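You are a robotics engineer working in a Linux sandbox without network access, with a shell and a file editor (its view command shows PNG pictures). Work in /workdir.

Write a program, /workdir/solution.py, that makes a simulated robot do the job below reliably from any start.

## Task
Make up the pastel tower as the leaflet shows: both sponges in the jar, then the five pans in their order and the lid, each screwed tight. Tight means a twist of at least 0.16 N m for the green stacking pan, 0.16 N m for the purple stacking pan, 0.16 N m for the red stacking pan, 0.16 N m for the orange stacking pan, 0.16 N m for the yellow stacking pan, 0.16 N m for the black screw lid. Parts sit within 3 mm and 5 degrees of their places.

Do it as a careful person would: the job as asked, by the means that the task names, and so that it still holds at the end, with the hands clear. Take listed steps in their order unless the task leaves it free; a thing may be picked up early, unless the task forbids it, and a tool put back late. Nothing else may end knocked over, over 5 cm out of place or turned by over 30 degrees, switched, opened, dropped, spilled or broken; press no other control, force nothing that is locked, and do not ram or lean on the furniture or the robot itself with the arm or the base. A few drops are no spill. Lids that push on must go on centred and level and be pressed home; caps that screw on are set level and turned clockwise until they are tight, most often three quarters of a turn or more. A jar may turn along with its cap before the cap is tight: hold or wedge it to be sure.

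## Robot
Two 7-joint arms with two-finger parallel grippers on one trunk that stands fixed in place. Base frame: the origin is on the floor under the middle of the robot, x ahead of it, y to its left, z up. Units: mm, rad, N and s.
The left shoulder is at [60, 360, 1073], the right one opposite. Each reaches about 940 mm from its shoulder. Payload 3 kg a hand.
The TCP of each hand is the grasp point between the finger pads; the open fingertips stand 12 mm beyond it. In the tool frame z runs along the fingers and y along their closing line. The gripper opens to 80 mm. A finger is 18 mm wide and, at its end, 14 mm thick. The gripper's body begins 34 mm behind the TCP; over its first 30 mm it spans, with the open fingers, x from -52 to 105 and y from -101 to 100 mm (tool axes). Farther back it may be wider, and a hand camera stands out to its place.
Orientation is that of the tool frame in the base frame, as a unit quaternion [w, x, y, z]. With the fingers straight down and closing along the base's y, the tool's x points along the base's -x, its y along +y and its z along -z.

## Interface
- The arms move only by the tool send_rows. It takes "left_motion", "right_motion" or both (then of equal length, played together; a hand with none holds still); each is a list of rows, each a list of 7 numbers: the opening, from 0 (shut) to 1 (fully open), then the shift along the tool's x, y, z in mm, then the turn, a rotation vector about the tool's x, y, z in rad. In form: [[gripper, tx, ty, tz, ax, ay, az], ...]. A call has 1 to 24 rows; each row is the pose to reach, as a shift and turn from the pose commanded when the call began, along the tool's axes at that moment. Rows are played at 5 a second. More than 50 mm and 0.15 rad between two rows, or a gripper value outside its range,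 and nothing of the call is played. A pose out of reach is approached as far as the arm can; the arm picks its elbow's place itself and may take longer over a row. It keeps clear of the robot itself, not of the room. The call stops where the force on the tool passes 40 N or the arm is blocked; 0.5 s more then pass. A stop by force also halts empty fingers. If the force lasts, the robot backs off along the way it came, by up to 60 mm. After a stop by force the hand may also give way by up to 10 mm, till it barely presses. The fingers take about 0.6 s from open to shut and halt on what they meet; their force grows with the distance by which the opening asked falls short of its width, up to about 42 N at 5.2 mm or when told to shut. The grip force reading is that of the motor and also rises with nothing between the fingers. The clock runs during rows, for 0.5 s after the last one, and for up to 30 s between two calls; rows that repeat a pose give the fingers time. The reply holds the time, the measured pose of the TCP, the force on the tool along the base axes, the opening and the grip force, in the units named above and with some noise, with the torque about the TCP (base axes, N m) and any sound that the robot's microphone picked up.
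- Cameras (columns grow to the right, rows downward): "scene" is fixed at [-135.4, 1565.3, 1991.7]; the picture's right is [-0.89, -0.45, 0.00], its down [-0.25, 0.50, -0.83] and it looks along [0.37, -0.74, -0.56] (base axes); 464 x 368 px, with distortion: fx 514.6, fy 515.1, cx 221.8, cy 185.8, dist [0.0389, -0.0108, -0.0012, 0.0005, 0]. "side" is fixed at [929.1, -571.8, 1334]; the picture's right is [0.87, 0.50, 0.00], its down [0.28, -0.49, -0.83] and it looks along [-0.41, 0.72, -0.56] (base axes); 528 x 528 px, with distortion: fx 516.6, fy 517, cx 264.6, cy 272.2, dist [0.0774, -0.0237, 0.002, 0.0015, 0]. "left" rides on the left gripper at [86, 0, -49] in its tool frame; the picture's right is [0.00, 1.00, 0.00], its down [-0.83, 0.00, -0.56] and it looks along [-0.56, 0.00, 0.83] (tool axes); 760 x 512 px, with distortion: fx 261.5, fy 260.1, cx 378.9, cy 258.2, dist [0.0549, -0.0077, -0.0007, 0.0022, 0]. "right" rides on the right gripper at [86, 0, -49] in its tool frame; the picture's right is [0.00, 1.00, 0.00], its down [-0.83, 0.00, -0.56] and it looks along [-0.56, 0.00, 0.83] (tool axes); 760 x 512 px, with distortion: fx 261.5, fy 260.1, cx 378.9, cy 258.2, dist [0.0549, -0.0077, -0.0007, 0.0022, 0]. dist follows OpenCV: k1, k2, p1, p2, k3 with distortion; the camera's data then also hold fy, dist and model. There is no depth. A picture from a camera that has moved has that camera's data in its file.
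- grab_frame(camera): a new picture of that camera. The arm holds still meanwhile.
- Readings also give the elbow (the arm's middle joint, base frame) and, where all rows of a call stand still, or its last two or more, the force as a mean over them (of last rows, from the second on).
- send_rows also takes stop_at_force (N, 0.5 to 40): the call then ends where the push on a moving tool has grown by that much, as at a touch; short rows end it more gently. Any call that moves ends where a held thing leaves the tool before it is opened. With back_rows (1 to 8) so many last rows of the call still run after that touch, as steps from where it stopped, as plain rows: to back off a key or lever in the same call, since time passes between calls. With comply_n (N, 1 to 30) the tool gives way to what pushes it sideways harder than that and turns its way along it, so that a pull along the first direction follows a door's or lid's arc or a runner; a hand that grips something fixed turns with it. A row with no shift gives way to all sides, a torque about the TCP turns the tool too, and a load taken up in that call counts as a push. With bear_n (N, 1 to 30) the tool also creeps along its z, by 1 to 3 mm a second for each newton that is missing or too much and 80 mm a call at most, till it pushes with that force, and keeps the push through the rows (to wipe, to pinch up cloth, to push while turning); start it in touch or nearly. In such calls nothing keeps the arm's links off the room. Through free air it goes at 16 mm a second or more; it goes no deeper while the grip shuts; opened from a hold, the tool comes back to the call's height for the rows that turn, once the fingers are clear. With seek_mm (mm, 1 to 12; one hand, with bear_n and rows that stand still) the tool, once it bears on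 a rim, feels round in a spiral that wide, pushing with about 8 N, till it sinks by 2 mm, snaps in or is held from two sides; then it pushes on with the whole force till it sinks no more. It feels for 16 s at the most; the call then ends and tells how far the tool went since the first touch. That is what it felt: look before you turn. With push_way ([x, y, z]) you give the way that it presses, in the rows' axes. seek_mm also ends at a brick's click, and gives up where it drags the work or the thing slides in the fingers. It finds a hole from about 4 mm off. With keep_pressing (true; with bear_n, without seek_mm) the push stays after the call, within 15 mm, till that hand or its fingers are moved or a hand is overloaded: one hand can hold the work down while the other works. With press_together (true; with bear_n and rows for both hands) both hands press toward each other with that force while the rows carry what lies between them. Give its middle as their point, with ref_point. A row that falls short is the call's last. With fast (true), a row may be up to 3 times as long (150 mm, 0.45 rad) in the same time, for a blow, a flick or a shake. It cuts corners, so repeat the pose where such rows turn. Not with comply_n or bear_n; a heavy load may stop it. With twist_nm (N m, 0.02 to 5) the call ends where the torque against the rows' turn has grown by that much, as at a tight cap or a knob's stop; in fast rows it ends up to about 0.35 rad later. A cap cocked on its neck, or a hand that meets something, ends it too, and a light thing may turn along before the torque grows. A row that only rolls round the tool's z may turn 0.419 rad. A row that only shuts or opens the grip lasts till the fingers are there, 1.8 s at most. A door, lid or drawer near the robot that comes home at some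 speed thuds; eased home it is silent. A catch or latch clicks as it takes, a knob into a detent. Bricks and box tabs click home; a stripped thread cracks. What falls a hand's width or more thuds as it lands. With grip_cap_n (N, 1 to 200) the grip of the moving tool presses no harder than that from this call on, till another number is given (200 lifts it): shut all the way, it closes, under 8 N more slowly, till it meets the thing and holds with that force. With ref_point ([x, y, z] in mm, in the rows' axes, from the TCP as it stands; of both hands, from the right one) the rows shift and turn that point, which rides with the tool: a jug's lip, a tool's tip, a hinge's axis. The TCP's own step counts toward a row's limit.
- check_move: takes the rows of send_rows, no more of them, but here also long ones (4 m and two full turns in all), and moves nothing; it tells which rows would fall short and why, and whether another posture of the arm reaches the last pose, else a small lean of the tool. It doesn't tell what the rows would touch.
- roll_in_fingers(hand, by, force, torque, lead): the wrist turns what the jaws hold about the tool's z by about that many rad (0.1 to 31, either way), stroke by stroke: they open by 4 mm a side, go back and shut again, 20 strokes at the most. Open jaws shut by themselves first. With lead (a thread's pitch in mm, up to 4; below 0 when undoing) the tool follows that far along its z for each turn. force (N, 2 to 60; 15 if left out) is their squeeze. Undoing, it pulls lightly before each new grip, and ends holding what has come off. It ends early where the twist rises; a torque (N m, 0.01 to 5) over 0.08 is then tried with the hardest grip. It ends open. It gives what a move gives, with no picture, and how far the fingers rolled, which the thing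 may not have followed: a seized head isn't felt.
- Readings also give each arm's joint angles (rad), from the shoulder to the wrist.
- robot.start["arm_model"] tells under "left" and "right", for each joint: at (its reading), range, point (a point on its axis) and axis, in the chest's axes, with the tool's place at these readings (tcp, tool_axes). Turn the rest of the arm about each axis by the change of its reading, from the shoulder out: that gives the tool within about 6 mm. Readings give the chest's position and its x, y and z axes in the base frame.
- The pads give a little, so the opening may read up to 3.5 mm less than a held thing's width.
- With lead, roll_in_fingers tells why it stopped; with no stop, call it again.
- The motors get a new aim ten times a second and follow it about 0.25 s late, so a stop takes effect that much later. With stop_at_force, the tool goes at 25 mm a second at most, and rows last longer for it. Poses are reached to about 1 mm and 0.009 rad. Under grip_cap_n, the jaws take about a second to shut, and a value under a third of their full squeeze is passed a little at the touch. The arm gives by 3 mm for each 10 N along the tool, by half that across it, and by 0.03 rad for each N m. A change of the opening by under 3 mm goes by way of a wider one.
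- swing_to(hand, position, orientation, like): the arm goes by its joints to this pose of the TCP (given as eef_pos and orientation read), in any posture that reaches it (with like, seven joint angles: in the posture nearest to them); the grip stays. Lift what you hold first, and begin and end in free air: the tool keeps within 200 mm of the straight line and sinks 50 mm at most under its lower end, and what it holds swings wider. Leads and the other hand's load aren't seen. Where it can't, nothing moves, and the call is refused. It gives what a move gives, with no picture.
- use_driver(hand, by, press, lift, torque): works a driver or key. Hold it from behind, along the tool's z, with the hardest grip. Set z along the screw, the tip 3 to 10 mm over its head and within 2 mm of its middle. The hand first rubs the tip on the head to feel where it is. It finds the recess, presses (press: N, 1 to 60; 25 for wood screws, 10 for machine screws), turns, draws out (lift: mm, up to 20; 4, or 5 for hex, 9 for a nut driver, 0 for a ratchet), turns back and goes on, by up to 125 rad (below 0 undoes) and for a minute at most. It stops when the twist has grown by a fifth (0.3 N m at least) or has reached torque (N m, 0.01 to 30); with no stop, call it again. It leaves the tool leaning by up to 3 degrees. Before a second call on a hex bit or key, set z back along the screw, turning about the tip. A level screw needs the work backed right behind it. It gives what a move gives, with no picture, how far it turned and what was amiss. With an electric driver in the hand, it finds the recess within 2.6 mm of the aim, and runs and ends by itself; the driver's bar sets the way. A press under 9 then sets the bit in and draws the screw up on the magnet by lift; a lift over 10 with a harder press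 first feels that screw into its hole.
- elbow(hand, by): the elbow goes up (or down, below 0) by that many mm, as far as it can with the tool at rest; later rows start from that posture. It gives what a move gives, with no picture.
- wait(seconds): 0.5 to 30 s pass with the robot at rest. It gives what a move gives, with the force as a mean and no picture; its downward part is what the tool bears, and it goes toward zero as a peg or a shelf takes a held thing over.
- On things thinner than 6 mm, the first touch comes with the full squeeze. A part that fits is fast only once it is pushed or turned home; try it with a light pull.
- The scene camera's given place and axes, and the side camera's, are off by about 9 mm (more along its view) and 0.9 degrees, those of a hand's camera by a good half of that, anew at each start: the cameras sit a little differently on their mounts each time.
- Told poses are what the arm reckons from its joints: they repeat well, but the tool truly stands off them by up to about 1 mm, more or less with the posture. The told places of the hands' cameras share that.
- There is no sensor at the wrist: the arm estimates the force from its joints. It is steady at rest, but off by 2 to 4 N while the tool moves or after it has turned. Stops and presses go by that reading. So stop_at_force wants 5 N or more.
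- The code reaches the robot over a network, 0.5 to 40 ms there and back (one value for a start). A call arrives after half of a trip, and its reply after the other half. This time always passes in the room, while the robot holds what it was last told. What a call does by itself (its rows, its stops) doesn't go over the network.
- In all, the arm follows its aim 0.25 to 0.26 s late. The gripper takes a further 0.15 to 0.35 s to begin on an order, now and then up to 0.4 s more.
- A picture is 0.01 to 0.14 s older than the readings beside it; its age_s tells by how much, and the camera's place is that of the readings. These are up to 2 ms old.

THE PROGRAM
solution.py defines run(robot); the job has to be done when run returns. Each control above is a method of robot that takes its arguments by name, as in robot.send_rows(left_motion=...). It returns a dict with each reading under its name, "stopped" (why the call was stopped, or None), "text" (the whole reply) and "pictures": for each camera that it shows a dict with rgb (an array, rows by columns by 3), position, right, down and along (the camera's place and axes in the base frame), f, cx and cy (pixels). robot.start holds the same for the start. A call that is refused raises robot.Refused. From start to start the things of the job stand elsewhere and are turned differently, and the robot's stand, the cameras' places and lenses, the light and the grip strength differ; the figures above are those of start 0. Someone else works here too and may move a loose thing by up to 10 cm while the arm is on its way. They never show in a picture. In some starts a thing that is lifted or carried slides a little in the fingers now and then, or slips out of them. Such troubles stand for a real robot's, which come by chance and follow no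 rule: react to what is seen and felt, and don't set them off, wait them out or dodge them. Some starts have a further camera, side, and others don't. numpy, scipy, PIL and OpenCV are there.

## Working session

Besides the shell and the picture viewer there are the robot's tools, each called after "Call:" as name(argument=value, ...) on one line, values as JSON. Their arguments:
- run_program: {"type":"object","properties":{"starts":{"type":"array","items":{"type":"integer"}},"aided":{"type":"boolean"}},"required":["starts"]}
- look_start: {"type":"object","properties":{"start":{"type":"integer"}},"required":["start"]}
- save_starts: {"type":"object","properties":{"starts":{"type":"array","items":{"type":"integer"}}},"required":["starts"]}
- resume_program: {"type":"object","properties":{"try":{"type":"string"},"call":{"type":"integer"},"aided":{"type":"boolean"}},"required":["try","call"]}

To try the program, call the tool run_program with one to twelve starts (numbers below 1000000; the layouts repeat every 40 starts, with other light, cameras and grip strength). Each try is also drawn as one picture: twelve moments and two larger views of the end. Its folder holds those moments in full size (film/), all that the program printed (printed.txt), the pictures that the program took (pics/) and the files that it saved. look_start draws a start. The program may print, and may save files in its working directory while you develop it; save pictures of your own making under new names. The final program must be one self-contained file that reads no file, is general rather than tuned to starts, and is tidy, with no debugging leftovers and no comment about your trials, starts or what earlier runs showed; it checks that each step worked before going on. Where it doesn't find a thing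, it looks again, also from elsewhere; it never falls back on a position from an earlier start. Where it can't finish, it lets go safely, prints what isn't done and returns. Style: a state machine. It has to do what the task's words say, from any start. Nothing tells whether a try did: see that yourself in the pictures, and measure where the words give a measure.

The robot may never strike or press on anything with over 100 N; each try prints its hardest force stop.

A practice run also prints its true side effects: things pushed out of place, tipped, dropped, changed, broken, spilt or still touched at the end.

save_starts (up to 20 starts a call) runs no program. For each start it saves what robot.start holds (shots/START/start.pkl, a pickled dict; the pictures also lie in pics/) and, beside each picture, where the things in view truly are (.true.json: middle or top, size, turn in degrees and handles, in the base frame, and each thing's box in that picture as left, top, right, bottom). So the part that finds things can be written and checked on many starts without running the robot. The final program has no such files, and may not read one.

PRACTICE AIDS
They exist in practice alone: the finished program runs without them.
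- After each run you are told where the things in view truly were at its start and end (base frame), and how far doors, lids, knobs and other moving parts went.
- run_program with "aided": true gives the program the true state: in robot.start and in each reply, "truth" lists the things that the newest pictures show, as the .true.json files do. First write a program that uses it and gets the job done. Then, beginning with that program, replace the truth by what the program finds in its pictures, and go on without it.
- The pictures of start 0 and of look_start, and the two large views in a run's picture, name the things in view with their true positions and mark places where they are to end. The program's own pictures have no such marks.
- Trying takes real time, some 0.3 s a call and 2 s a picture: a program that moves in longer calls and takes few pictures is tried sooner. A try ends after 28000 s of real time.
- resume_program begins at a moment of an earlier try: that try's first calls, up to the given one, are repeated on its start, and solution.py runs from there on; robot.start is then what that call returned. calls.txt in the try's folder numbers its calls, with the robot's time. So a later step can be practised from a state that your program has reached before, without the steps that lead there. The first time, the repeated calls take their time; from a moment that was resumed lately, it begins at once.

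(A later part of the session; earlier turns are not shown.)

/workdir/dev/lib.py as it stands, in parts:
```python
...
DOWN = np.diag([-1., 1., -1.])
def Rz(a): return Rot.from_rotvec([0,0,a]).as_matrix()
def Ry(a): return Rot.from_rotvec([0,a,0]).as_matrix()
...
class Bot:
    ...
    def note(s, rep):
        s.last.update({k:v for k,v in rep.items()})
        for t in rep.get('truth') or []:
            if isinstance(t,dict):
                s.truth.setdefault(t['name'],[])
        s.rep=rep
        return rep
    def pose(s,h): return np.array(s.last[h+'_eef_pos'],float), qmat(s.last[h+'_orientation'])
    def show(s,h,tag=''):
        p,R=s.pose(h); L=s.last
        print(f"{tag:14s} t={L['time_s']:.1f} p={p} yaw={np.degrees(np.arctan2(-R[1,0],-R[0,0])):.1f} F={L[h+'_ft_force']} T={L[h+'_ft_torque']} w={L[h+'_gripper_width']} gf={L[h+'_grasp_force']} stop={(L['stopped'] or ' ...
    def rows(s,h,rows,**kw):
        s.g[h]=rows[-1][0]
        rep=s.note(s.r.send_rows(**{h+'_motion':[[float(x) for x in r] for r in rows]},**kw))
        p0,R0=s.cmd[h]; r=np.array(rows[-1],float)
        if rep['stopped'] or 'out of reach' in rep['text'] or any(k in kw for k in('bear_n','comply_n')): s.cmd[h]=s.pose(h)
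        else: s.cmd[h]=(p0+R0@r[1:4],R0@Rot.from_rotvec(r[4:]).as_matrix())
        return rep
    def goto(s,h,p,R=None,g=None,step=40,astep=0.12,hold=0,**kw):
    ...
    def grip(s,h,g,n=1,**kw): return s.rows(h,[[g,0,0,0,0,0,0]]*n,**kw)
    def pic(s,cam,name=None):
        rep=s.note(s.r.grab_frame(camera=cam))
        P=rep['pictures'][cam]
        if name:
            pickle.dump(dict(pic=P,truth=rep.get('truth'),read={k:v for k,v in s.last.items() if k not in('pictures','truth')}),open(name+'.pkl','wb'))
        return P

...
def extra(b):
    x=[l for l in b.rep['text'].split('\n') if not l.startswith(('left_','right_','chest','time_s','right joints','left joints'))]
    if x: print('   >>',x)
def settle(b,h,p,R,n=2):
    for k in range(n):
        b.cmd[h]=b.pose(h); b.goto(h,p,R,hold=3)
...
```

View /workdir/v/a.jpg

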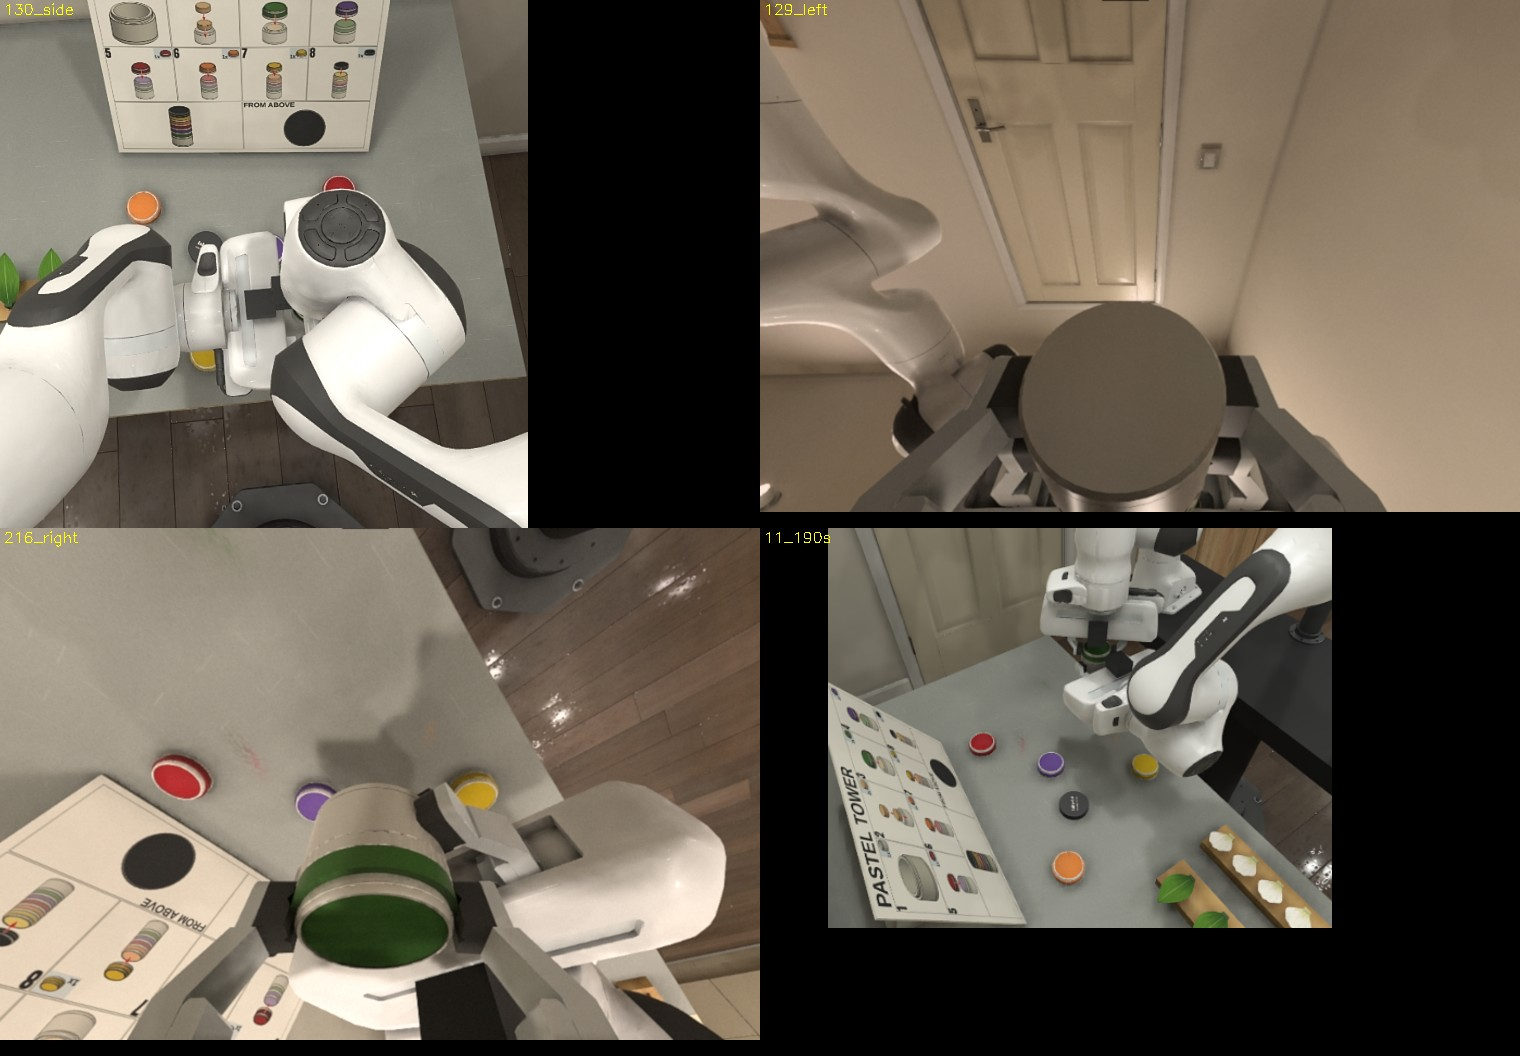

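```bash
cd /workdir; grep -n " 1[12][0-9]\.[0-9] s" runs/009_start25/calls.txt | tail -22 | tr '\n' ';'
cat > dev/e6.py <<'E'
def rel(b):
    b.pic('right'); T={t['name']:t for t in b.rep['truth']}
    j=T['sponge jar']; g=T['green stacking pan']
    return f"rel {(g['yaw']-j['yaw'])%360}"
def yaw(b,h): return np.degrees(np.arctan2(-b.pose(h)[1][1,0],-b.pose(h)[1][0,0]))
def run(robot):
    b=Bot(robot); h='right'
    b.rows(h,[[0,0,0,0,0,0,-0.05*i] for i in range(1,8)])
    print(rel(b))
    for sgn,n in ((1,19),(-1,17)):
      for k in range(n):
        b.rows(h,[[0,0,0,0,0,0,sgn*0.0175*i] for i in range(1,3)]); extra(b)
        b.note(b.r.wait(seconds=2)); L=b.last
        print(f"{yaw(b,h):.1f} R {L['right_ft_torque'][2]} L {L['left_ft_torque'][2]}", rel(b) if k%4==0 else '')
    b.grip(h,0.8,n=3); b.note(b.r.wait(seconds=2)); L=b.last
    print(f"open R {L['right_ft_torque'][2]} L {L['left_ft_torque'][2]}")
E
cat dev/lib.py dev/e6.py > solution.py
```

```text
99:99 111.9 s send_rows;100:100 112.0 s grab_frame;101:101 112.0 s grab_frame;102:102 117.8 s send_rows;103:103 119.6 s send_rows;104:104 119.6 s grab_frame;105:105 119.7 s grab_frame;106:106 119.7 s grab_frame;107:107 120.7 s wait;108:108 121.8 s wait;109:109 122.8 s wait;110:110 123.8 s wait;111:111 124.8 s wait;112:112 125.8 s wait;113:113 126.9 s send_rows;114:114 128.4 s wait;115:115 128.5 s grab_frame;116:116 129.6 s send_rows;
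```

Call:
resume_program(try="runs/009_start25", call=112, aided=true)

```text
start 25: the program ran to its end; ended at 256 s after 86 calls; force stops 0; side effects: tower jar is still touched; picture: runs/010_start25/film.png
truly, at the start (base frame, mm): sponge jar middle [536.0, -95.0, 757.0], turned 135.0 degrees; round tinting sponge middle [490.0, -15.0, 747.0], turned 1.0 degrees; round tinting sponge middle [630.0, -175.0, 747.0], turned -86.0 degrees; green stacking pan middle [600.0, -285.0, 750.0], turned 88.0 degrees; purple stacking pan middle [632.0, -19.0, 750.0], turned 150.0 degrees; red stacking pan middle [722.0, -143.0, 750.0], turned 171.0 degrees; orange stacking pan middle [725.0, 179.0, 750.0], turned -82.0 degrees; yellow stacking pan middle [478.0, 92.0, 750.0], turned 100.0 degrees; black screw lid middle [647.0, 83.0, 746.0], turned -121.0 degrees; small petal middle [492.0, 300.0, 772.0], turned 0.0 degrees; crepe leaf middle [614.0, 315.0, 770.0], turned 0.0 degrees; small petal middle [492.0, 350.0, 772.0], turned 0.0 degrees; small petal middle [492.0, 400.0, 772.0], turned 0.0 degrees; crepe leaf middle [614.0, 385.0, 770.0], turned 0.0 degrees; petal drying bar middle [588.0, 350.0, 750.0], turned -90.0 degrees; petal drying bar middle [478.0, 400.0, 750.0], turned -90.0 degrees
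truly, at the end (base frame, mm): sponge jar middle [500.0, -60.0, 933.0], turned -162.0 degrees; green stacking pan middle [500.0, -59.0, 955.0], turned -29.0 degrees; purple stacking pan middle [632.0, -19.0, 750.0], turned 150.0 degrees; red stacking pan middle [722.0, -143.0, 750.0], turned 171.0 degrees; orange stacking pan middle [725.0, 179.0, 750.0], turned -82.0 degrees; yellow stacking pan middle [478.0, 92.0, 750.0], turned 100.0 degrees; black screw lid middle [647.0, 83.0, 746.0], turned -121.0 degrees; small petal middle [492.0, 300.0, 772.0], turned 0.0 degrees; crepe leaf middle [614.0, 315.0, 770.0], turned 0.0 degrees; leaflet middle [906.0, -2.0, 873.0], turned -95.0 degrees; small petal middle [492.0, 350.0, 772.0], turned 0.0 degrees
rel 137.0
108.4 R 0.07 L -0.09 rel 135.0
106.3 R 0.1 L -0.2 
104.4 R 0.01 L -0.1 
102.3 R 0.18 L -0.2 
100.6 R 0.19 L -0.19 rel 127.0
98.2 R 0.18 L -0.24 
96.2 R 0.22 L -0.23 
94.3 R 0.3 L -0.27 
92.3 R 0.15 L -0.3 rel 119.0
90.4 R 0.07 L -0.26 
88.3 R 0.07 L -0.35 
86.0 R 0.13 L -0.32 
84.4 R 0.22 L -0.39 rel 112.0
82.3 R 0.36 L -0.39 
80.3 R 0.29 L -0.36 
78.2 R 0.27 L -0.3 
76.4 R 0.41 L -0.42 rel 104.0
74.1 R 0.46 L -0.4 
72.6 R 0.93 L -0.92 
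73.7 R 0.34 L -0.26 rel 102.0
76.2 R -0.26 L 0.15 
78.1 R -0.18 L 0.21 
80.0 R -0.08 L 0.13 
82.0 R -0.17 L 0.14 rel 109.0
84.3 R -0.1 L 0.14 
85.9 R -0.21 L 0.04 
88.2 R -0.05 L -0.11 
90.2 R -0.06 L -0.02 rel 117.0
92.4 R -0.08 L -0.07 
94.3 R -0.11 L -0.01 
96.3 R 0.0 L 0.02 
98.2 R -0.05 L -0.03 rel 125.0
100.1 R -0.08 L -0.03 
102.1 R 0.09 L -0.04 
104.3 R 0.09 L -0.05 
106.1 R -0.11 L -0.06 rel 133.0
open R 0.01 L -0.09
```

```bash
cd /workdir; cat > dev/e7.py <<'E'
def rel(b):
    b.pic('right'); T={t['name']:t for t in b.rep['truth']}
    j=T['sponge jar']; g=T['green stacking pan']
    return f"rel {(g['yaw']-j['yaw'])%360} jar {j['centre']} {j['yaw']}"
def run(robot):
    b=Bot(robot); h='right'
    b.grip(h,0.85,n=3)
    b.goto(h,b.cmd[h][0]+[0,0,10]); b.show(h)
    R=Rz(2.6)@DOWN
    settle(b,h,[541,-94.6,784],R); b.show(h)
    b.grip(h,0); b.show(h); print(rel(b))
    f0=b.last[h+'_ft_force'][2]
    for F in (20,28,33,36):
        for k in range(4):
            f=b.last[h+'_ft_force'][2]
            if abs(F-f)<1.2: break
            b.rows(h,[[0,0,0,min(4,(F-f)*0.27),0,0,0]]*4); b.last[h+'_ft_force']=b.last[h+'_mean force']; b.show(h,'press')
        print('cmd',b.cmd[h][0])
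        for k in range(3):
            b.rows(h,[[0,0,0,0,0,0,0.05*i] for i in range(1,7)]); b.show(h,f'turn {F}'); print(rel(b)); 
        b.note(b.r.wait(seconds=0.5)); b.show(h,'wait')
E
cat dev/lib.py dev/e7.py > solution.py
```

```text
(no output)
```

Call:
resume_program(try="runs/008_start25", call=92, aided=true)

```text
start 25: the program ran to its end; ended at 153 s after 48 calls; force stops 0; side effects: tower green is still touched; picture: runs/011_start25/film.png
truly, at the start (base frame, mm): sponge jar middle [536.0, -95.0, 757.0], turned 135.0 degrees; round tinting sponge middle [490.0, -15.0, 747.0], turned 1.0 degrees; round tinting sponge middle [630.0, -175.0, 747.0], turned -86.0 degrees; green stacking pan middle [600.0, -285.0, 750.0], turned 88.0 degrees; purple stacking pan middle [632.0, -19.0, 750.0], turned 150.0 degrees; red stacking pan middle [722.0, -143.0, 750.0], turned 171.0 degrees; orange stacking pan middle [725.0, 179.0, 750.0], turned -82.0 degrees; yellow stacking pan middle [478.0, 92.0, 750.0], turned 100.0 degrees; black screw lid middle [647.0, 83.0, 746.0], turned -121.0 degrees; small petal middle [492.0, 300.0, 772.0], turned 0.0 degrees; crepe leaf middle [614.0, 315.0, 770.0], turned 0.0 degrees; small petal middle [492.0, 350.0, 772.0], turned 0.0 degrees; small petal middle [492.0, 400.0, 772.0], turned 0.0 degrees; crepe leaf middle [614.0, 385.0, 770.0], turned 0.0 degrees; petal drying bar middle [588.0, 350.0, 750.0], turned -90.0 degrees; petal drying bar middle [478.0, 400.0, 750.0], turned -90.0 degrees
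truly, at the end (base frame, mm): sponge jar middle [545.0, -91.0, 756.0], turned -67.0 degrees; green stacking pan middle [546.0, -91.0, 778.0], turned 34.0 degrees; purple stacking pan middle [632.0, -19.0, 750.0], turned 150.0 degrees; red stacking pan middle [722.0, -143.0, 750.0], turned 171.0 degrees; orange stacking pan middle [725.0, 179.0, 750.0], turned -82.0 degrees; yellow stacking pan middle [478.0, 92.0, 750.0], turned 100.0 degrees; black screw lid middle [647.0, 83.0, 746.0], turned -121.0 degrees; small petal middle [492.0, 350.0, 772.0], turned 0.0 degrees; small petal middle [492.0, 400.0, 772.0], turned 0.0 degrees; small petal middle [492.0, 300.0, 772.0], turned 0.0 degrees; small petal middle [492.0, 450.0, 772.0], turned 0.0 degrees; petal drying bar middle [478.0, 400.0, 750.0], turned -90.0 degrees; small petal middle [492.0, 500.0, 772.0], turned 0.0 degrees; crepe leaf middle [614.0, 385.0, 770.0], turned 0.0 degrees; crepe leaf middle [614.0, 315.0, 770.0], turned 0.0 degrees; petal drying bar middle [588.0, 350.0, 750.0], turned -90.0 degrees
] T=[-0.22, -0.24, 0.22] w=55.1 gf=35.9 stop=
rel 112.0 jar [544.0, -92.0, 757.0] 59.0
turn 28        t=129.4 p=[544.1 -92.6 782.7] yaw=63.8 F=[-2.8, -0.1, 26.0] T=[-0.3, -0.34, 0.12] w=55.1 gf=35.8 stop=
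rel 112.0 jar [544.0, -92.0, 757.0] 42.0
turn 28        t=131.2 p=[544.2 -92.6 782.6] yaw=46.2 F=[-2.7, 2.0, 23.4] T=[-0.54, -0.41, 0.21] w=55.1 gf=36.3 stop=
rel 113.0 jar [544.0, -92.0, 757.0] 24.0
wait           t=132.2 p=[544.2 -92.6 782.6] yaw=46.2 F=[-2.4, 1.3, 23.4] T=[-0.6, -0.38, 0.13] w=55.1 gf=36.0 stop=
press          t=133.6 p=[544.2 -92.4 782.2] yaw=46.2 F=[-4.17, -0.32, 29.5] T=[-0.42, -0.38, 0.03] w=55.1 gf=35.9 stop=
press          t=134.9 p=[544.6 -92.3 782.1] yaw=46.2 F=[-4.18, -0.75, 30.28] T=[-0.44, -0.29, 0.06] w=55.1 gf=36.3 stop=
press          t=136.2 p=[544.8 -92.2 782. ] yaw=46.2 F=[-5.21, -1.19, 32.45] T=[-0.45, -0.31, 0.02] w=55.1 gf=36.3 stop=
cmd [541.  -94.6 765.9]
turn 33        t=137.9 p=[545.  -91.3 782.1] yaw=29.3 F=[-4.2, 1.1, 32.7] T=[-0.42, -0.44, 0.36] w=55.1 gf=35.9 stop=
rel 108.0 jar [545.0, -91.0, 756.0] 12.0
turn 33        t=139.7 p=[545.5 -91.6 782. ] yaw=11.9 F=[-3.0, 0.2, 30.7] T=[-0.43, -0.45, 0.37] w=55.1 gf=36.4 stop=
rel 108.0 jar [546.0, -91.0, 757.0] -5.0
turn 33        t=141.4 p=[546.  -91.9 781.9] yaw=-5.2 F=[-1.4, -0.6, 30.5] T=[-0.86, -0.46, 0.4] w=55.1 gf=36.1 stop=
rel 108.0 jar [546.0, -91.0, 757.0] -22.0
wait           t=142.5 p=[545.9 -91.9 781.9] yaw=-5.5 F=[-2.7, -0.6, 31.9] T=[-0.76, -0.49, 0.25] w=55.1 gf=35.7 stop=
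press          t=143.8 p=[545.8 -91.9 781.9] yaw=-5.6 F=[-3.08, -1.29, 33.65] T=[-0.75, -0.42, 0.17] w=55.1 gf=35.9 stop=
press          t=145.1 p=[545.7 -91.8 781.9] yaw=-5.6 F=[-3.36, -1.09, 33.79] T=[-0.77, -0.38, 0.18] w=55.1 gf=36.2 stop=
press          t=146.4 p=[545.7 -91.7 781.8] yaw=-5.6 F=[-3.83, -1.29, 36.24] T=[-0.85, -0.36, 0.2] w=55.1 gf=35.8 stop=
cmd [541.   -94.6  763.57]
turn 36        t=148.2 p=[546.9 -92.3 781.9] yaw=-22.2 F=[-2.6, -3.2, 34.9] T=[-0.77, -0.49, 0.3] w=55.1 gf=35.6 stop=
rel 102.0 jar [547.0, -92.0, 756.0] -33.0
turn 36        t=149.9 p=[546.4 -91.6 781.2] yaw=-39.5 F=[-1.5, -2.7, 31.6] T=[-0.18, -0.36, 0.4] w=55.1 gf=35.4 stop=
rel 101.0 jar [547.0, -92.0, 756.0] -49.0
turn 36        t=151.7 p=[545.5 -90.6 781. ] yaw=-56.7 F=[-5.5, 0.9, 31.9] T=[-0.45, -0.66, 0.42] w=55.1 gf=36.2 stop=
rel 102.0 jar [545.0, -91.0, 756.0] -67.0
wait           t=152.8 p=[545.6 -90.8 781. ] yaw=-57.2 F=[-5.4, 1.0, 32.5] T=[-0.5, -0.7, 0.24] w=55.1 gf=36.2 stop=
```

```bash
cd /workdir; cat runs/011_start25/printed.txt | cut -c1-200 | head -22
```

```text
               t=101.0 p=[537.1 -97.6 776.5] yaw=14.2 F=[-3.8, -1.2, -1.4] T=[-0.33, -0.33, 0.18] w=68.5 gf=0.1 stop=
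               t=107.4 p=[541.3 -94.8 784.3] yaw=149.3 F=[-2.8, 0.6, -2.5] T=[-0.2, -0.34, 0.23] w=68.5 gf=0.0 stop=
               t=109.0 p=[541.3 -94.9 784.3] yaw=149.3 F=[-3.0, 1.0, -1.9] T=[-0.26, -0.31, 0.22] w=55.1 gf=35.7 stop=
rel 117.0 jar [541.0, -94.0, 757.0] 122.0
press          t=110.4 p=[541.6 -94.5 784.2] yaw=149.3 F=[-3.95, -1.25, 7.07] T=[-0.22, -0.41, 0.17] w=55.1 gf=35.8 stop=
press          t=111.7 p=[542.3 -94.  784.1] yaw=149.3 F=[-4.51, -1.14, 14.79] T=[-0.22, -0.36, 0.16] w=55.1 gf=35.5 stop=
press          t=113.0 p=[542.5 -93.8 784.1] yaw=149.3 F=[-4.62, -1.07, 16.48] T=[-0.32, -0.3, 0.15] w=55.1 gf=36.3 stop=
press          t=114.3 p=[542.6 -93.6 784.1] yaw=149.4 F=[-4.51, -0.02, 20.27] T=[-0.3, -0.23, 0.17] w=55.1 gf=36.0 stop=
cmd [541.   -94.6  774.15]
turn 20        t=116.0 p=[543.7 -93.4 783.8] yaw=132.5 F=[-1.3, 0.6, 20.8] T=[-0.4, -0.2, 0.09] w=55.1 gf=36.1 stop=
rel 116.0 jar [543.0, -93.0, 757.0] 106.0
turn 20        t=117.8 p=[543.2 -93.3 783.9] yaw=115.0 F=[-0.3, -1.6, 16.4] T=[-0.09, -0.16, 0.08] w=55.1 gf=36.4 stop=
rel 117.0 jar [543.0, -93.0, 757.0] 88.0
turn 20        t=119.5 p=[543.6 -93.2 783.8] yaw=97.7 F=[-7.0, -2.3, 21.7] T=[-0.07, -0.47, 0.19] w=55.1 gf=36.2 stop=
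rel 117.0 jar [543.0, -93.0, 757.0] 71.0
wait           t=120.6 p=[543.7 -93.1 783.8] yaw=97.5 F=[-6.3, -2.1, 21.1] T=[-0.05, -0.47, 0.14] w=55.1 gf=35.8 stop=
press          t=121.9 p=[543.8 -93.  783.8] yaw=97.5 F=[-5.96, -1.03, 22.9] T=[-0.08, -0.43, 0.15] w=55.1 gf=35.8 stop=
press          t=123.2 p=[544.  -92.7 783.8] yaw=97.5 F=[-5.93, -2.61, 26.78] T=[-0.2, -0.47, 0.12] w=55.1 gf=35.8 stop=
press          t=124.5 p=[544.1 -92.5 783.8] yaw=97.5 F=[-5.7, -2.06, 26.49] T=[-0.23, -0.4, 0.1] w=55.1 gf=36.5 stop=
press          t=125.9 p=[544.1 -92.4 783.8] yaw=97.5 F=[-5.47, -1.91, 26.19] T=[-0.18, -0.44, 0.13] w=55.1 gf=36.2 stop=
cmd [541.   -94.6  770.17]
turn 28        t=127.7 p=[544.2 -92.3 783.4] yaw=80.8 F=[-3.2, -0.1, 27.4] T=[-0.22, -0.24, 0.22] w=55.1 gf=35.9 stop=
```

```bash
cd /workdir; cat > dev/e8.py <<'E'
KEYS=('stacking','sponge','screw lid')
def look(b,h,name):
    b.pic(h,name); return [t for t in b.rep['truth'] if any(k in t['name'] for k in KEYS)]
def near(T,name,p):
    c=[t for t in T if t['name']==name]
    return min(c,key=lambda t:np.linalg.norm(np.array(t['centre'][:2])-p[:2])) if c else None
def inhand(b,h,t):
    if t is None: return 'unseen'
    p,R=b.pose(h); return f"{R.T@(np.array(t['centre'])-p)} t{t['tilt']} w{b.last[h+'_gripper_width']}"
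def run(robot):
    b=Bot(robot); S={'left':1,'right':-1}
    pet=min([t['centre'] for t in robot.start['truth'] if t['name']=='small petal'],key=lambda c:c[1])
    parts={}
    for t in robot.start['truth']:
        if any(k in t['name'] for k in KEYS): parts[(t['name'],tuple(t['centre']))]=t
    for h in S: b.goto(h,[420,S[h]*400,1080],DOWN)
    for h in S:
        s=S[h]
        for k,(x,y,z,yaw,tilt) in enumerate(((520,240,1090,0,0.35),(640,200,1090,0.5,0.5),(540,20,1060,-0.5,0.3))):
            b.goto(h,[x,s*y,z],Rz(s*yaw)@Ry(tilt)@DOWN,hold=3); extra(b)
            for t in look(b,h,f'survey_{h}_{k}'): parts[(t['name'],tuple(t['centre']))]=t
        b.goto(h,[400,s*400,1000],DOWN)
    cur=None
    for i,t in enumerate(sorted(parts.values(),key=lambda t:t['centre'][1])):
        p=np.array(t['centre']); h='left' if p[1]>0 else 'right'; s=S[h]; name=t['name']; tag=f"{i}_{name.split()[0]}"
        if np.hypot(p[0]-60,p[1]-360*s)>790: continue
        if cur and cur!=h: b.goto(cur,b.cmd[cur][0]+[0,0,100]); b.goto(cur,[400,S[cur]*400,1000],DOWN)
        cur=h
        R=Rz(np.pi/2)@DOWN if p[1]>pet[1]-140 else DOWN
        b.goto(h,[p[0],p[1],860],R,g=1,hold=2); T=look(b,h,f'high_{tag}'); u=near(T,name,p)
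        if u and np.linalg.norm(np.array(u['centre'])-p)>2: print('MOVED(high)',name,p,u['centre']); p=np.array(u['centre'])
        b.goto(h,[p[0],p[1],805],R,hold=3); T=look(b,h,f'hover_{tag}'); u=near(T,name,p)
        if u and np.linalg.norm(np.array(u['centre'])-p)>2: print('MOVED(hover)',name,p,u['centre']); p=np.array(u['centre']); b.goto(h,[p[0],p[1],805],R,hold=3)
        if name in('sponge jar',) or (name.startswith('red') and p[0]<pet[0]+200):
            for k,a in enumerate((0.9,-0.9) if p[0]>pet[0]+200 else (1.6,-1.6)):
                b.goto(h,[p[0],p[1],805+30*k],Rz(a)@DOWN,hold=3); look(b,h,f'cal{k}_{tag}')
            b.goto(h,[p[0],p[1],805],R,hold=1)
        z={'round':758,'spong':762}.get(name[:5],754)
        b.goto(h,[p[0],p[1],z],R,g=0.7 if name[:5]=='round' else 0.9,step=10,hold=2,stop_at_force=10)
        if b.rep['stopped']: print('STOP down',name,b.pose(h)[0]); b.goto(h,[p[0],p[1],840],R); continue
        b.grip(h,0,grip_cap_n=10 if name[:5]=='round' else 200); gf=b.last[h+'_grasp_force']
        T=look(b,h,f'grip_{tag}'); u=near(T,name,p); a=inhand(b,h,u)
        if u and np.linalg.norm(np.array(u['centre'])-p)>3: print('MOVED(grip)',name,p,u['centre'])
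        q=np.array([p[0]-60,p[1]-s*100,850]); lost=False
        for w in ([p[0],p[1],850],q,[p[0],p[1],850]):
            b.goto(h,w,R)
            if b.rep['stopped'] or b.last[h+'_gripper_width']<25: print('LOST',name,'at',b.pose(h)[0],b.last[h+'_gripper_width']); extra(b); lost=True; break
        T=look(b,h,f'held_{tag}'); u=near(T,name,p)
        print(h,name[:12],'gf',gf,a,'->',inhand(b,h,u), u['centre'] if lost and u else '')
        if not lost: b.goto(h,[p[0],p[1],z+12],R); b.goto(h,[p[0],p[1],z+1],R,step=4,stop_at_force=10)
        b.grip(h,0.7 if name[:5]=='round' else 0.9,n=3); b.goto(h,[*b.cmd[h][0][:2],860],R)
E
cat dev/lib.py dev/e8.py > solution.py
```

```text
(no output)
```

Call:
run_program(starts=[0,1,2,3,4,5,6,7,8,9,10,11], aided=true)

```text
start 0: the program ran to its end; ended at 167 s after 142 calls; force stops 0; side effects: none; picture: runs/012_start0/film.png
truly, at the start (base frame, mm): sponge jar middle [683.0, -200.0, 757.0], turned -109.0 degrees; round tinting sponge middle [517.0, 8.0, 747.0], turned 89.0 degrees; round tinting sponge middle [772.0, 138.0, 747.0], turned 65.0 degrees; green stacking pan middle [797.0, -71.0, 750.0], turned -74.0 degrees; purple stacking pan middle [647.0, 72.0, 750.0], turned -175.0 degrees; red stacking pan middle [580.0, -143.0, 750.0], turned -175.0 degrees; orange stacking pan middle [668.0, 272.0, 750.0], turned 48.0 degrees; yellow stacking pan middle [571.0, 201.0, 750.0], turned 46.0 degrees; black screw lid middle [709.0, -69.0, 746.0], turned 31.0 degrees; small petal middle [542.0, 450.0, 772.0], turned 0.0 degrees; crepe leaf middle [664.0, 465.0, 770.0], turned 0.0 degrees; small petal middle [542.0, 500.0, 772.0], turned 0.0 degrees; crepe leaf middle [664.0, 535.0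, 770.0], turned 0.0 degrees; petal drying bar middle [638.0, 500.0, 750.0], turned -90.0 degrees; small petal middle [542.0, 550.0, 772.0], turned 0.0 degrees; petal drying bar middle [528.0, 550.0, 750.0], turned -90.0 degrees
truly, at the end (base frame, mm): sponge jar middle [749.0, -172.0, 757.0], turned -114.0 degrees; round tinting sponge middle [517.0, 8.0, 747.0], turned 89.0 degrees; round tinting sponge middle [772.0, 140.0, 747.0], turned 66.0 degrees; green stacking pan middle [797.0, -71.0, 750.0], turned -74.0 degrees; purple stacking pan middle [648.0, 73.0, 750.0], turned -176.0 degrees; red stacking pan middle [580.0, -143.0, 750.0], turned -175.0 degrees; orange stacking pan middle [667.0, 273.0, 750.0], turned 48.0 degrees; yellow stacking pan middle [571.0, 202.0, 750.0], turned 46.0 degrees; black screw lid middle [709.0, -69.0, 746.0], turned 31.0 degrees; crepe leaf middle [664.0, 465.0, 770.0], turned 0.0 degrees; small petal middle [542.0, 450.0, 772.0], turned 0.0 degrees; petal drying bar middle [638.0, 500.0, 750.0], turned -90.0 degrees; small petal middle [542.0, 500.0, 772.0], turned 0.0 degrees; crepe leaf middle [664.0, 535.0, 770.0], turned 0.0 degrees; small petal middle [542.0, 550.0, 772.0], turned 0.0 degrees; petal drying bar middle [528.0, 550.0, 750.0], turned -90.0 degrees
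MOVED(hover) sponge jar [ 683. -200.  757.] [747.0, -173.0, 757.0]
right sponge jar gf 41.7 [-0.51  0.51  4.8 ] t0 w54.1 -> [-0.69 -0.11  4.6 ] t0 w54.1 
LOST red stacking pan at [ 580.9 -144.2  832.5] 0.0
   >> ['right hand out of reach, approached as far as the arm can: row 1 (row 1: joint 7 at its end (1 is at the shoulder); short by 1.0 mm and 0.105 rad)']
right red stacking gf 32.0 [ 1.31 -0.99 82.5 ] t0 w0.0 -> [ 1.31 -0.99 82.5 ] t0 w0.0 [580.0, -143.0, 750.0]
LOST black screw lid at [ 580.9 -144.2  832.5] 0.0
   >> ['right hand out of reach, approached as far as the arm can: row 1 (row 1: joint 7 at its end (1 is at the shoulder); short by 12.0 mm and 0.105 rad)']
right black screw  gf 32.5 [ 59.88 135.7   86.87] t0 w0.0 -> [ 59.88 135.7   86.87] t0 w0.0 [709.0, -69.0, 746.0]
left round tintin gf 10.7 [-0.2  0.8 11. ] t0 w38.4 -> [-0.4  -0.06 10.8 ] t1 w38.4 
left purple stack gf 41.7 [0.01 0.31 4.2 ] t0 w54.3 -> [-0.2  -0.09  4.8 ] t0 w54.3 
left round tintin gf 10.3 [-0.78  0.92 10.9 ] t0 w38.4 -> [-0.    0.04 11.2 ] t0 w38.4 
left yellow stack gf 42.1 [-0.91  0.5   4.  ] t0 w54.5 -> [-1.   -0.11  4.2 ] t0 w54.5 
left orange stack gf 42.0 [-0.6   0.29  4.3 ] t0 w54.5 -> [-0.6  0.6  4.1] t0 w54.5

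start 1: the program ran to its end; ended at 169 s after 145 calls; force stops 0; side effects: none; picture: runs/012_start1/film.png
truly, at the start (base frame, mm): sponge jar middle [679.0, -218.0, 757.0], turned 150.0 degrees; round tinting sponge middle [629.0, 7.0, 747.0], turned -113.0 degrees; round tinting sponge middle [773.0, -190.0, 747.0], turned -108.0 degrees; green stacking pan middle [677.0, -81.0, 750.0], turned 2.0 degrees; purple stacking pan middle [727.0, 155.0, 750.0], turned 44.0 degrees; red stacking pan middle [560.0, 183.0, 750.0], turned -142.0 degrees; orange stacking pan middle [762.0, -68.0, 750.0], turned -169.0 degrees; yellow stacking pan middle [758.0, 48.0, 750.0], turned 162.0 degrees; black screw lid middle [576.0, -124.0, 746.0], turned 70.0 degrees; small petal middle [592.0, 400.0, 772.0], turned 0.0 degrees; crepe leaf middle [714.0, 415.0, 770.0], turned 0.0 degrees; small petal middle [592.0, 450.0, 772.0], turned 0.0 degrees
truly, at the end (base frame, mm): sponge jar middle [679.0, -218.0, 757.0], turned 150.0 degrees; round tinting sponge middle [629.0, 7.0, 747.0], turned -113.0 degrees; round tinting sponge middle [773.0, -190.0, 747.0], turned -108.0 degrees; green stacking pan middle [677.0, -81.0, 750.0], turned 2.0 degrees; purple stacking pan middle [727.0, 155.0, 750.0], turned 44.0 degrees; red stacking pan middle [560.0, 184.0, 750.0], turned -142.0 degrees; orange stacking pan middle [762.0, -68.0, 750.0], turned -169.0 degrees; yellow stacking pan middle [758.0, 48.0, 750.0], turned 159.0 degrees; black screw lid middle [576.0, -124.0, 746.0], turned 70.0 degrees; small petal middle [592.0, 400.0, 772.0], turned 0.0 degrees; small petal middle [592.0, 450.0, 772.0], turned 0.0 degrees; crepe leaf middle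 [714.0, 415.0, 770.0], turned 0.0 degrees; petal drying bar middle [688.0, 450.0, 750.0], turned -90.0 degrees; small petal middle [592.0, 500.0, 772.0], turned 0.0 degrees; petal drying bar middle [578.0, 500.0, 750.0], turned -90.0 degrees; crepe leaf middle [714.0, 485.0, 770.0], turned 0.0 degrees
LOST sponge jar at [ 679.6 -220.   833.4] 0.0
   >> ['right hand out of reach, approached as far as the arm can: row 1 (row 1: joint 7 at its end (1 is at the shoulder); short by 1.0 mm and 0.122 rad)']
right sponge jar gf 28.0 [ 2.01 -0.79 76.4 ] t0 w0.0 -> [ 2.01 -0.79 76.4 ] t0 w0.0 [679.0, -218.0, 757.0]
LOST round tinting sponge at [ 679.2 -219.7  833.4] 0.0
   >> ['right hand out of reach, approached as far as the arm can: row 1 (row 1: joint 7 at its end (1 is at the shoulder); short by 7.0 mm and 0.122 rad)']
right round tintin gf 28.3 [43.29 88.5  86.22] t0 w0.0 -> [43.39 88.48 86.22] t0 w0.0 [773.0, -190.0, 747.0]
LOST black screw lid at [ 679.2 -219.6  833.4] 0.0
   >> ['right hand out of reach, approached as far as the arm can: row 1 (row 1: joint 7 at its end (1 is at the shoulder); short by 9.0 mm and 0.122 rad)']
right black screw  gf 26.7 [  79.56 -116.     87.43] t0 w0.0 -> [  79.56 -116.     87.43] t0 w0.0 [576.0, -124.0, 746.0]
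LOST green stacking pan at [ 679.2 -219.6  833.4] 0.0
   >> ['right hand out of reach, approached as far as the arm can: row 1 (row 1: joint 7 at its end (1 is at the shoulder); short by 9.0 mm and 0.122 rad)']
right green stacki gf 26.7 [137.   -22.42  83.22] t0 w0.0 -> [136.9  -22.4   83.22] t0 w0.0 [677.0, -81.0, 750.0]
LOST orange stacking pan at [ 679.2 -219.7  833.4] 0.0
   >> ['right hand out of reach, approached as far as the arm can: row 1 (row 1: joint 7 at its end (1 is at the shoulder); short by 12.0 mm and 0.122 rad)']
right orange stack gf 28.1 [162.23  59.77  83.08] t0 w0.0 -> [162.33  59.76  83.08] t0 w0.0 [762.0, -68.0, 750.0]
left round tintin gf 9.6 [ 0.06 -0.1  11.  ] t0 w38.2 -> [ 0.24  0.74 11.2 ] t0 w38.2 
left yellow stack gf 35.8 [-0.59 -0.2   3.4 ] t0 w55.1 -> [-0.8  -0.18  4.1 ] t0 w54.7 
left purple stack gf 35.9 [-0.09 -0.19  3.9 ] t0 w54.7 -> [0.11 0.02 4.  ] t0 w54.7 
left red stacking gf 36.2 [-0.71  0.31  3.9 ] t0 w54.7 -> [ 0.29 -0.38  4.  ] t0 w54.7

start 2: the program ran to its end; ended at 157 s after 135 calls; force stops 0; side effects: none; picture: runs/012_start2/film.png
truly, at the start (base frame, mm): sponge jar middle [653.0, -169.0, 757.0], turned -26.0 degrees; round tinting sponge middle [832.0, -49.0, 747.0], turned 180.0 degrees; round tinting sponge middle [660.0, 67.0, 747.0], turned -19.0 degrees; green stacking pan middle [786.0, -367.0, 750.0], turned -10.0 degrees; purple stacking pan middle [569.0, -116.0, 750.0], turned 176.0 degrees; red stacking pan middle [651.0, -276.0, 750.0], turned -25.0 degrees; orange stacking pan middle [787.0, -261.0, 750.0], turned -62.0 degrees; yellow stacking pan middle [775.0, 33.0, 750.0], turned -38.0 degrees; black screw lid middle [634.0, -392.0, 746.0], turned 155.0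 degrees; small petal middle [592.0, 250.0, 772.0], turned 0.0 degrees; small petal middle [592.0, 300.0, 772.0], turned 0.0 degrees; crepe leaf middle [714.0, 265.0, 770.0], turned 0.0 degrees; small petal middle [592.0, 350.0, 772.0], turned 0.0 degrees; petal drying bar middle [578.0, 350.0, 750.0], turned -90.0 degrees; petal drying bar middle [688.0, 300.0, 750.0], turned -90.0 degrees; crepe leaf middle [714.0, 335.0, 770.0], turned 0.0 degrees
truly, at the end (base frame, mm): sponge jar middle [653.0, -169.0, 757.0], turned -26.0 degrees; round tinting sponge middle [832.0, -49.0, 747.0], turned 180.0 degrees; round tinting sponge middle [660.0, 67.0, 747.0], turned -19.0 degrees; green stacking pan middle [784.0, -366.0, 750.0], turned -5.0 degrees; purple stacking pan middle [569.0, -116.0, 750.0], turned 176.0 degrees; red stacking pan middle [651.0, -276.0, 750.0], turned -25.0 degrees; orange stacking pan middle [787.0, -261.0, 750.0], turned -62.0 degrees; yellow stacking pan middle [775.0, 33.0, 750.0], turned -39.0 degrees; black screw lid middle [633.0, -393.0, 746.0], turned 155.0 degrees; small petal middle [592.0, 250.0, 772.0], turned 0.0 degrees; crepe leaf middle [714.0, 265.0, 770.0], turned 0.0 degrees; small petal middle [592.0, 300.0, 772.0], turned 0.0 degrees; petal drying bar middle [688.0, 300.0, 750.0], turned -90.0 degrees; crepe leaf middle [714.0, 335.0, 770.0], turned 0.0 degrees; small petal middle [592.0, 350.0, 772.0], turned 0.0 degrees; petal drying bar middle [578.0, 350.0, 750.0], turned -90.0 degrees
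right black screw  gf 27.1 [-0.21 -0.39  7.2 ] t0 w54.6 -> [ 0.09 -0.2   7.8 ] t0 w54.6 
right green stacki gf 27.3 [-0.01  0.11  3.9 ] t0 w54.9 -> [ 0.19 -0.59  4.  ] t0 w54.9 
LOST red stacking pan at [ 650.7 -276.4  833.2] 0.0
   >> ['right hand out of reach, approached as far as the arm can: row 1 (row 1: joint 7 at its end (1 is at the shoulder); short by 1.0 mm and 0.122 rad)']
right red stacking gf 21.2 [ 0.57  0.33 83.2 ] t0 w0.0 -> [ 0.57  0.33 83.2 ] t0 w0.0 [651.0, -276.0, 750.0]
LOST orange stacking pan at [ 650.7 -276.4  833.2] 0.0
   >> ['right hand out of reach, approached as far as the arm can: row 1 (row 1: joint 7 at its end (1 is at the shoulder); short by 9.0 mm and 0.122 rad)']
right orange stack gf 20.6 [ 39.63 131.36  82.97] t0 w0.0 -> [ 39.65 131.46  82.97] t0 w0.0 [787.0, -261.0, 750.0]
LOST sponge jar at [ 653.4 -170.7  835.8] 0.0
   >> ['right hand out of reach, approached as far as the arm can: row 1 (row 1: joint 7 at its end (1 is at the shoulder); short by 1.0 mm and 0.122 rad)']
right sponge jar gf 21.5 [ 1.77 -0.92 78.7 ] t0 w0.0 -> [ 1.56 -1.02 78.8 ] t0 w0.0 [653.0, -169.0, 757.0]
LOST purple stacking pan at [ 653.4 -170.8  835.8] 0.0
   >> ['right hand out of reach, approached as far as the arm can: row 1 (row 1: joint 7 at its end (1 is at the shoulder); short by 7.0 mm and 0.122 rad)']
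right purple stack gf 21.1 [ 51.28 -87.11  85.27] t0 w0.0 -> [ 51.28 -87.11  85.27] t0 w0.0 [569.0, -116.0, 750.0]
left yellow stack gf 26.7 [-0.29  1.    4.2 ] t0 w54.9 -> [-0.48  0.71  4.3 ] t0 w54.9 
left round tintin gf 7.9 [-0.1  0.7 11.3] t0 w38.1 -> [-0.64  0.   11.1 ] t0 w38.1

start 3: the program did not end by itself; ended at 16146 s after 21712 calls; force stops 2, the hardest at 40 N; side effects: none; picture: runs/012_start3/film.png
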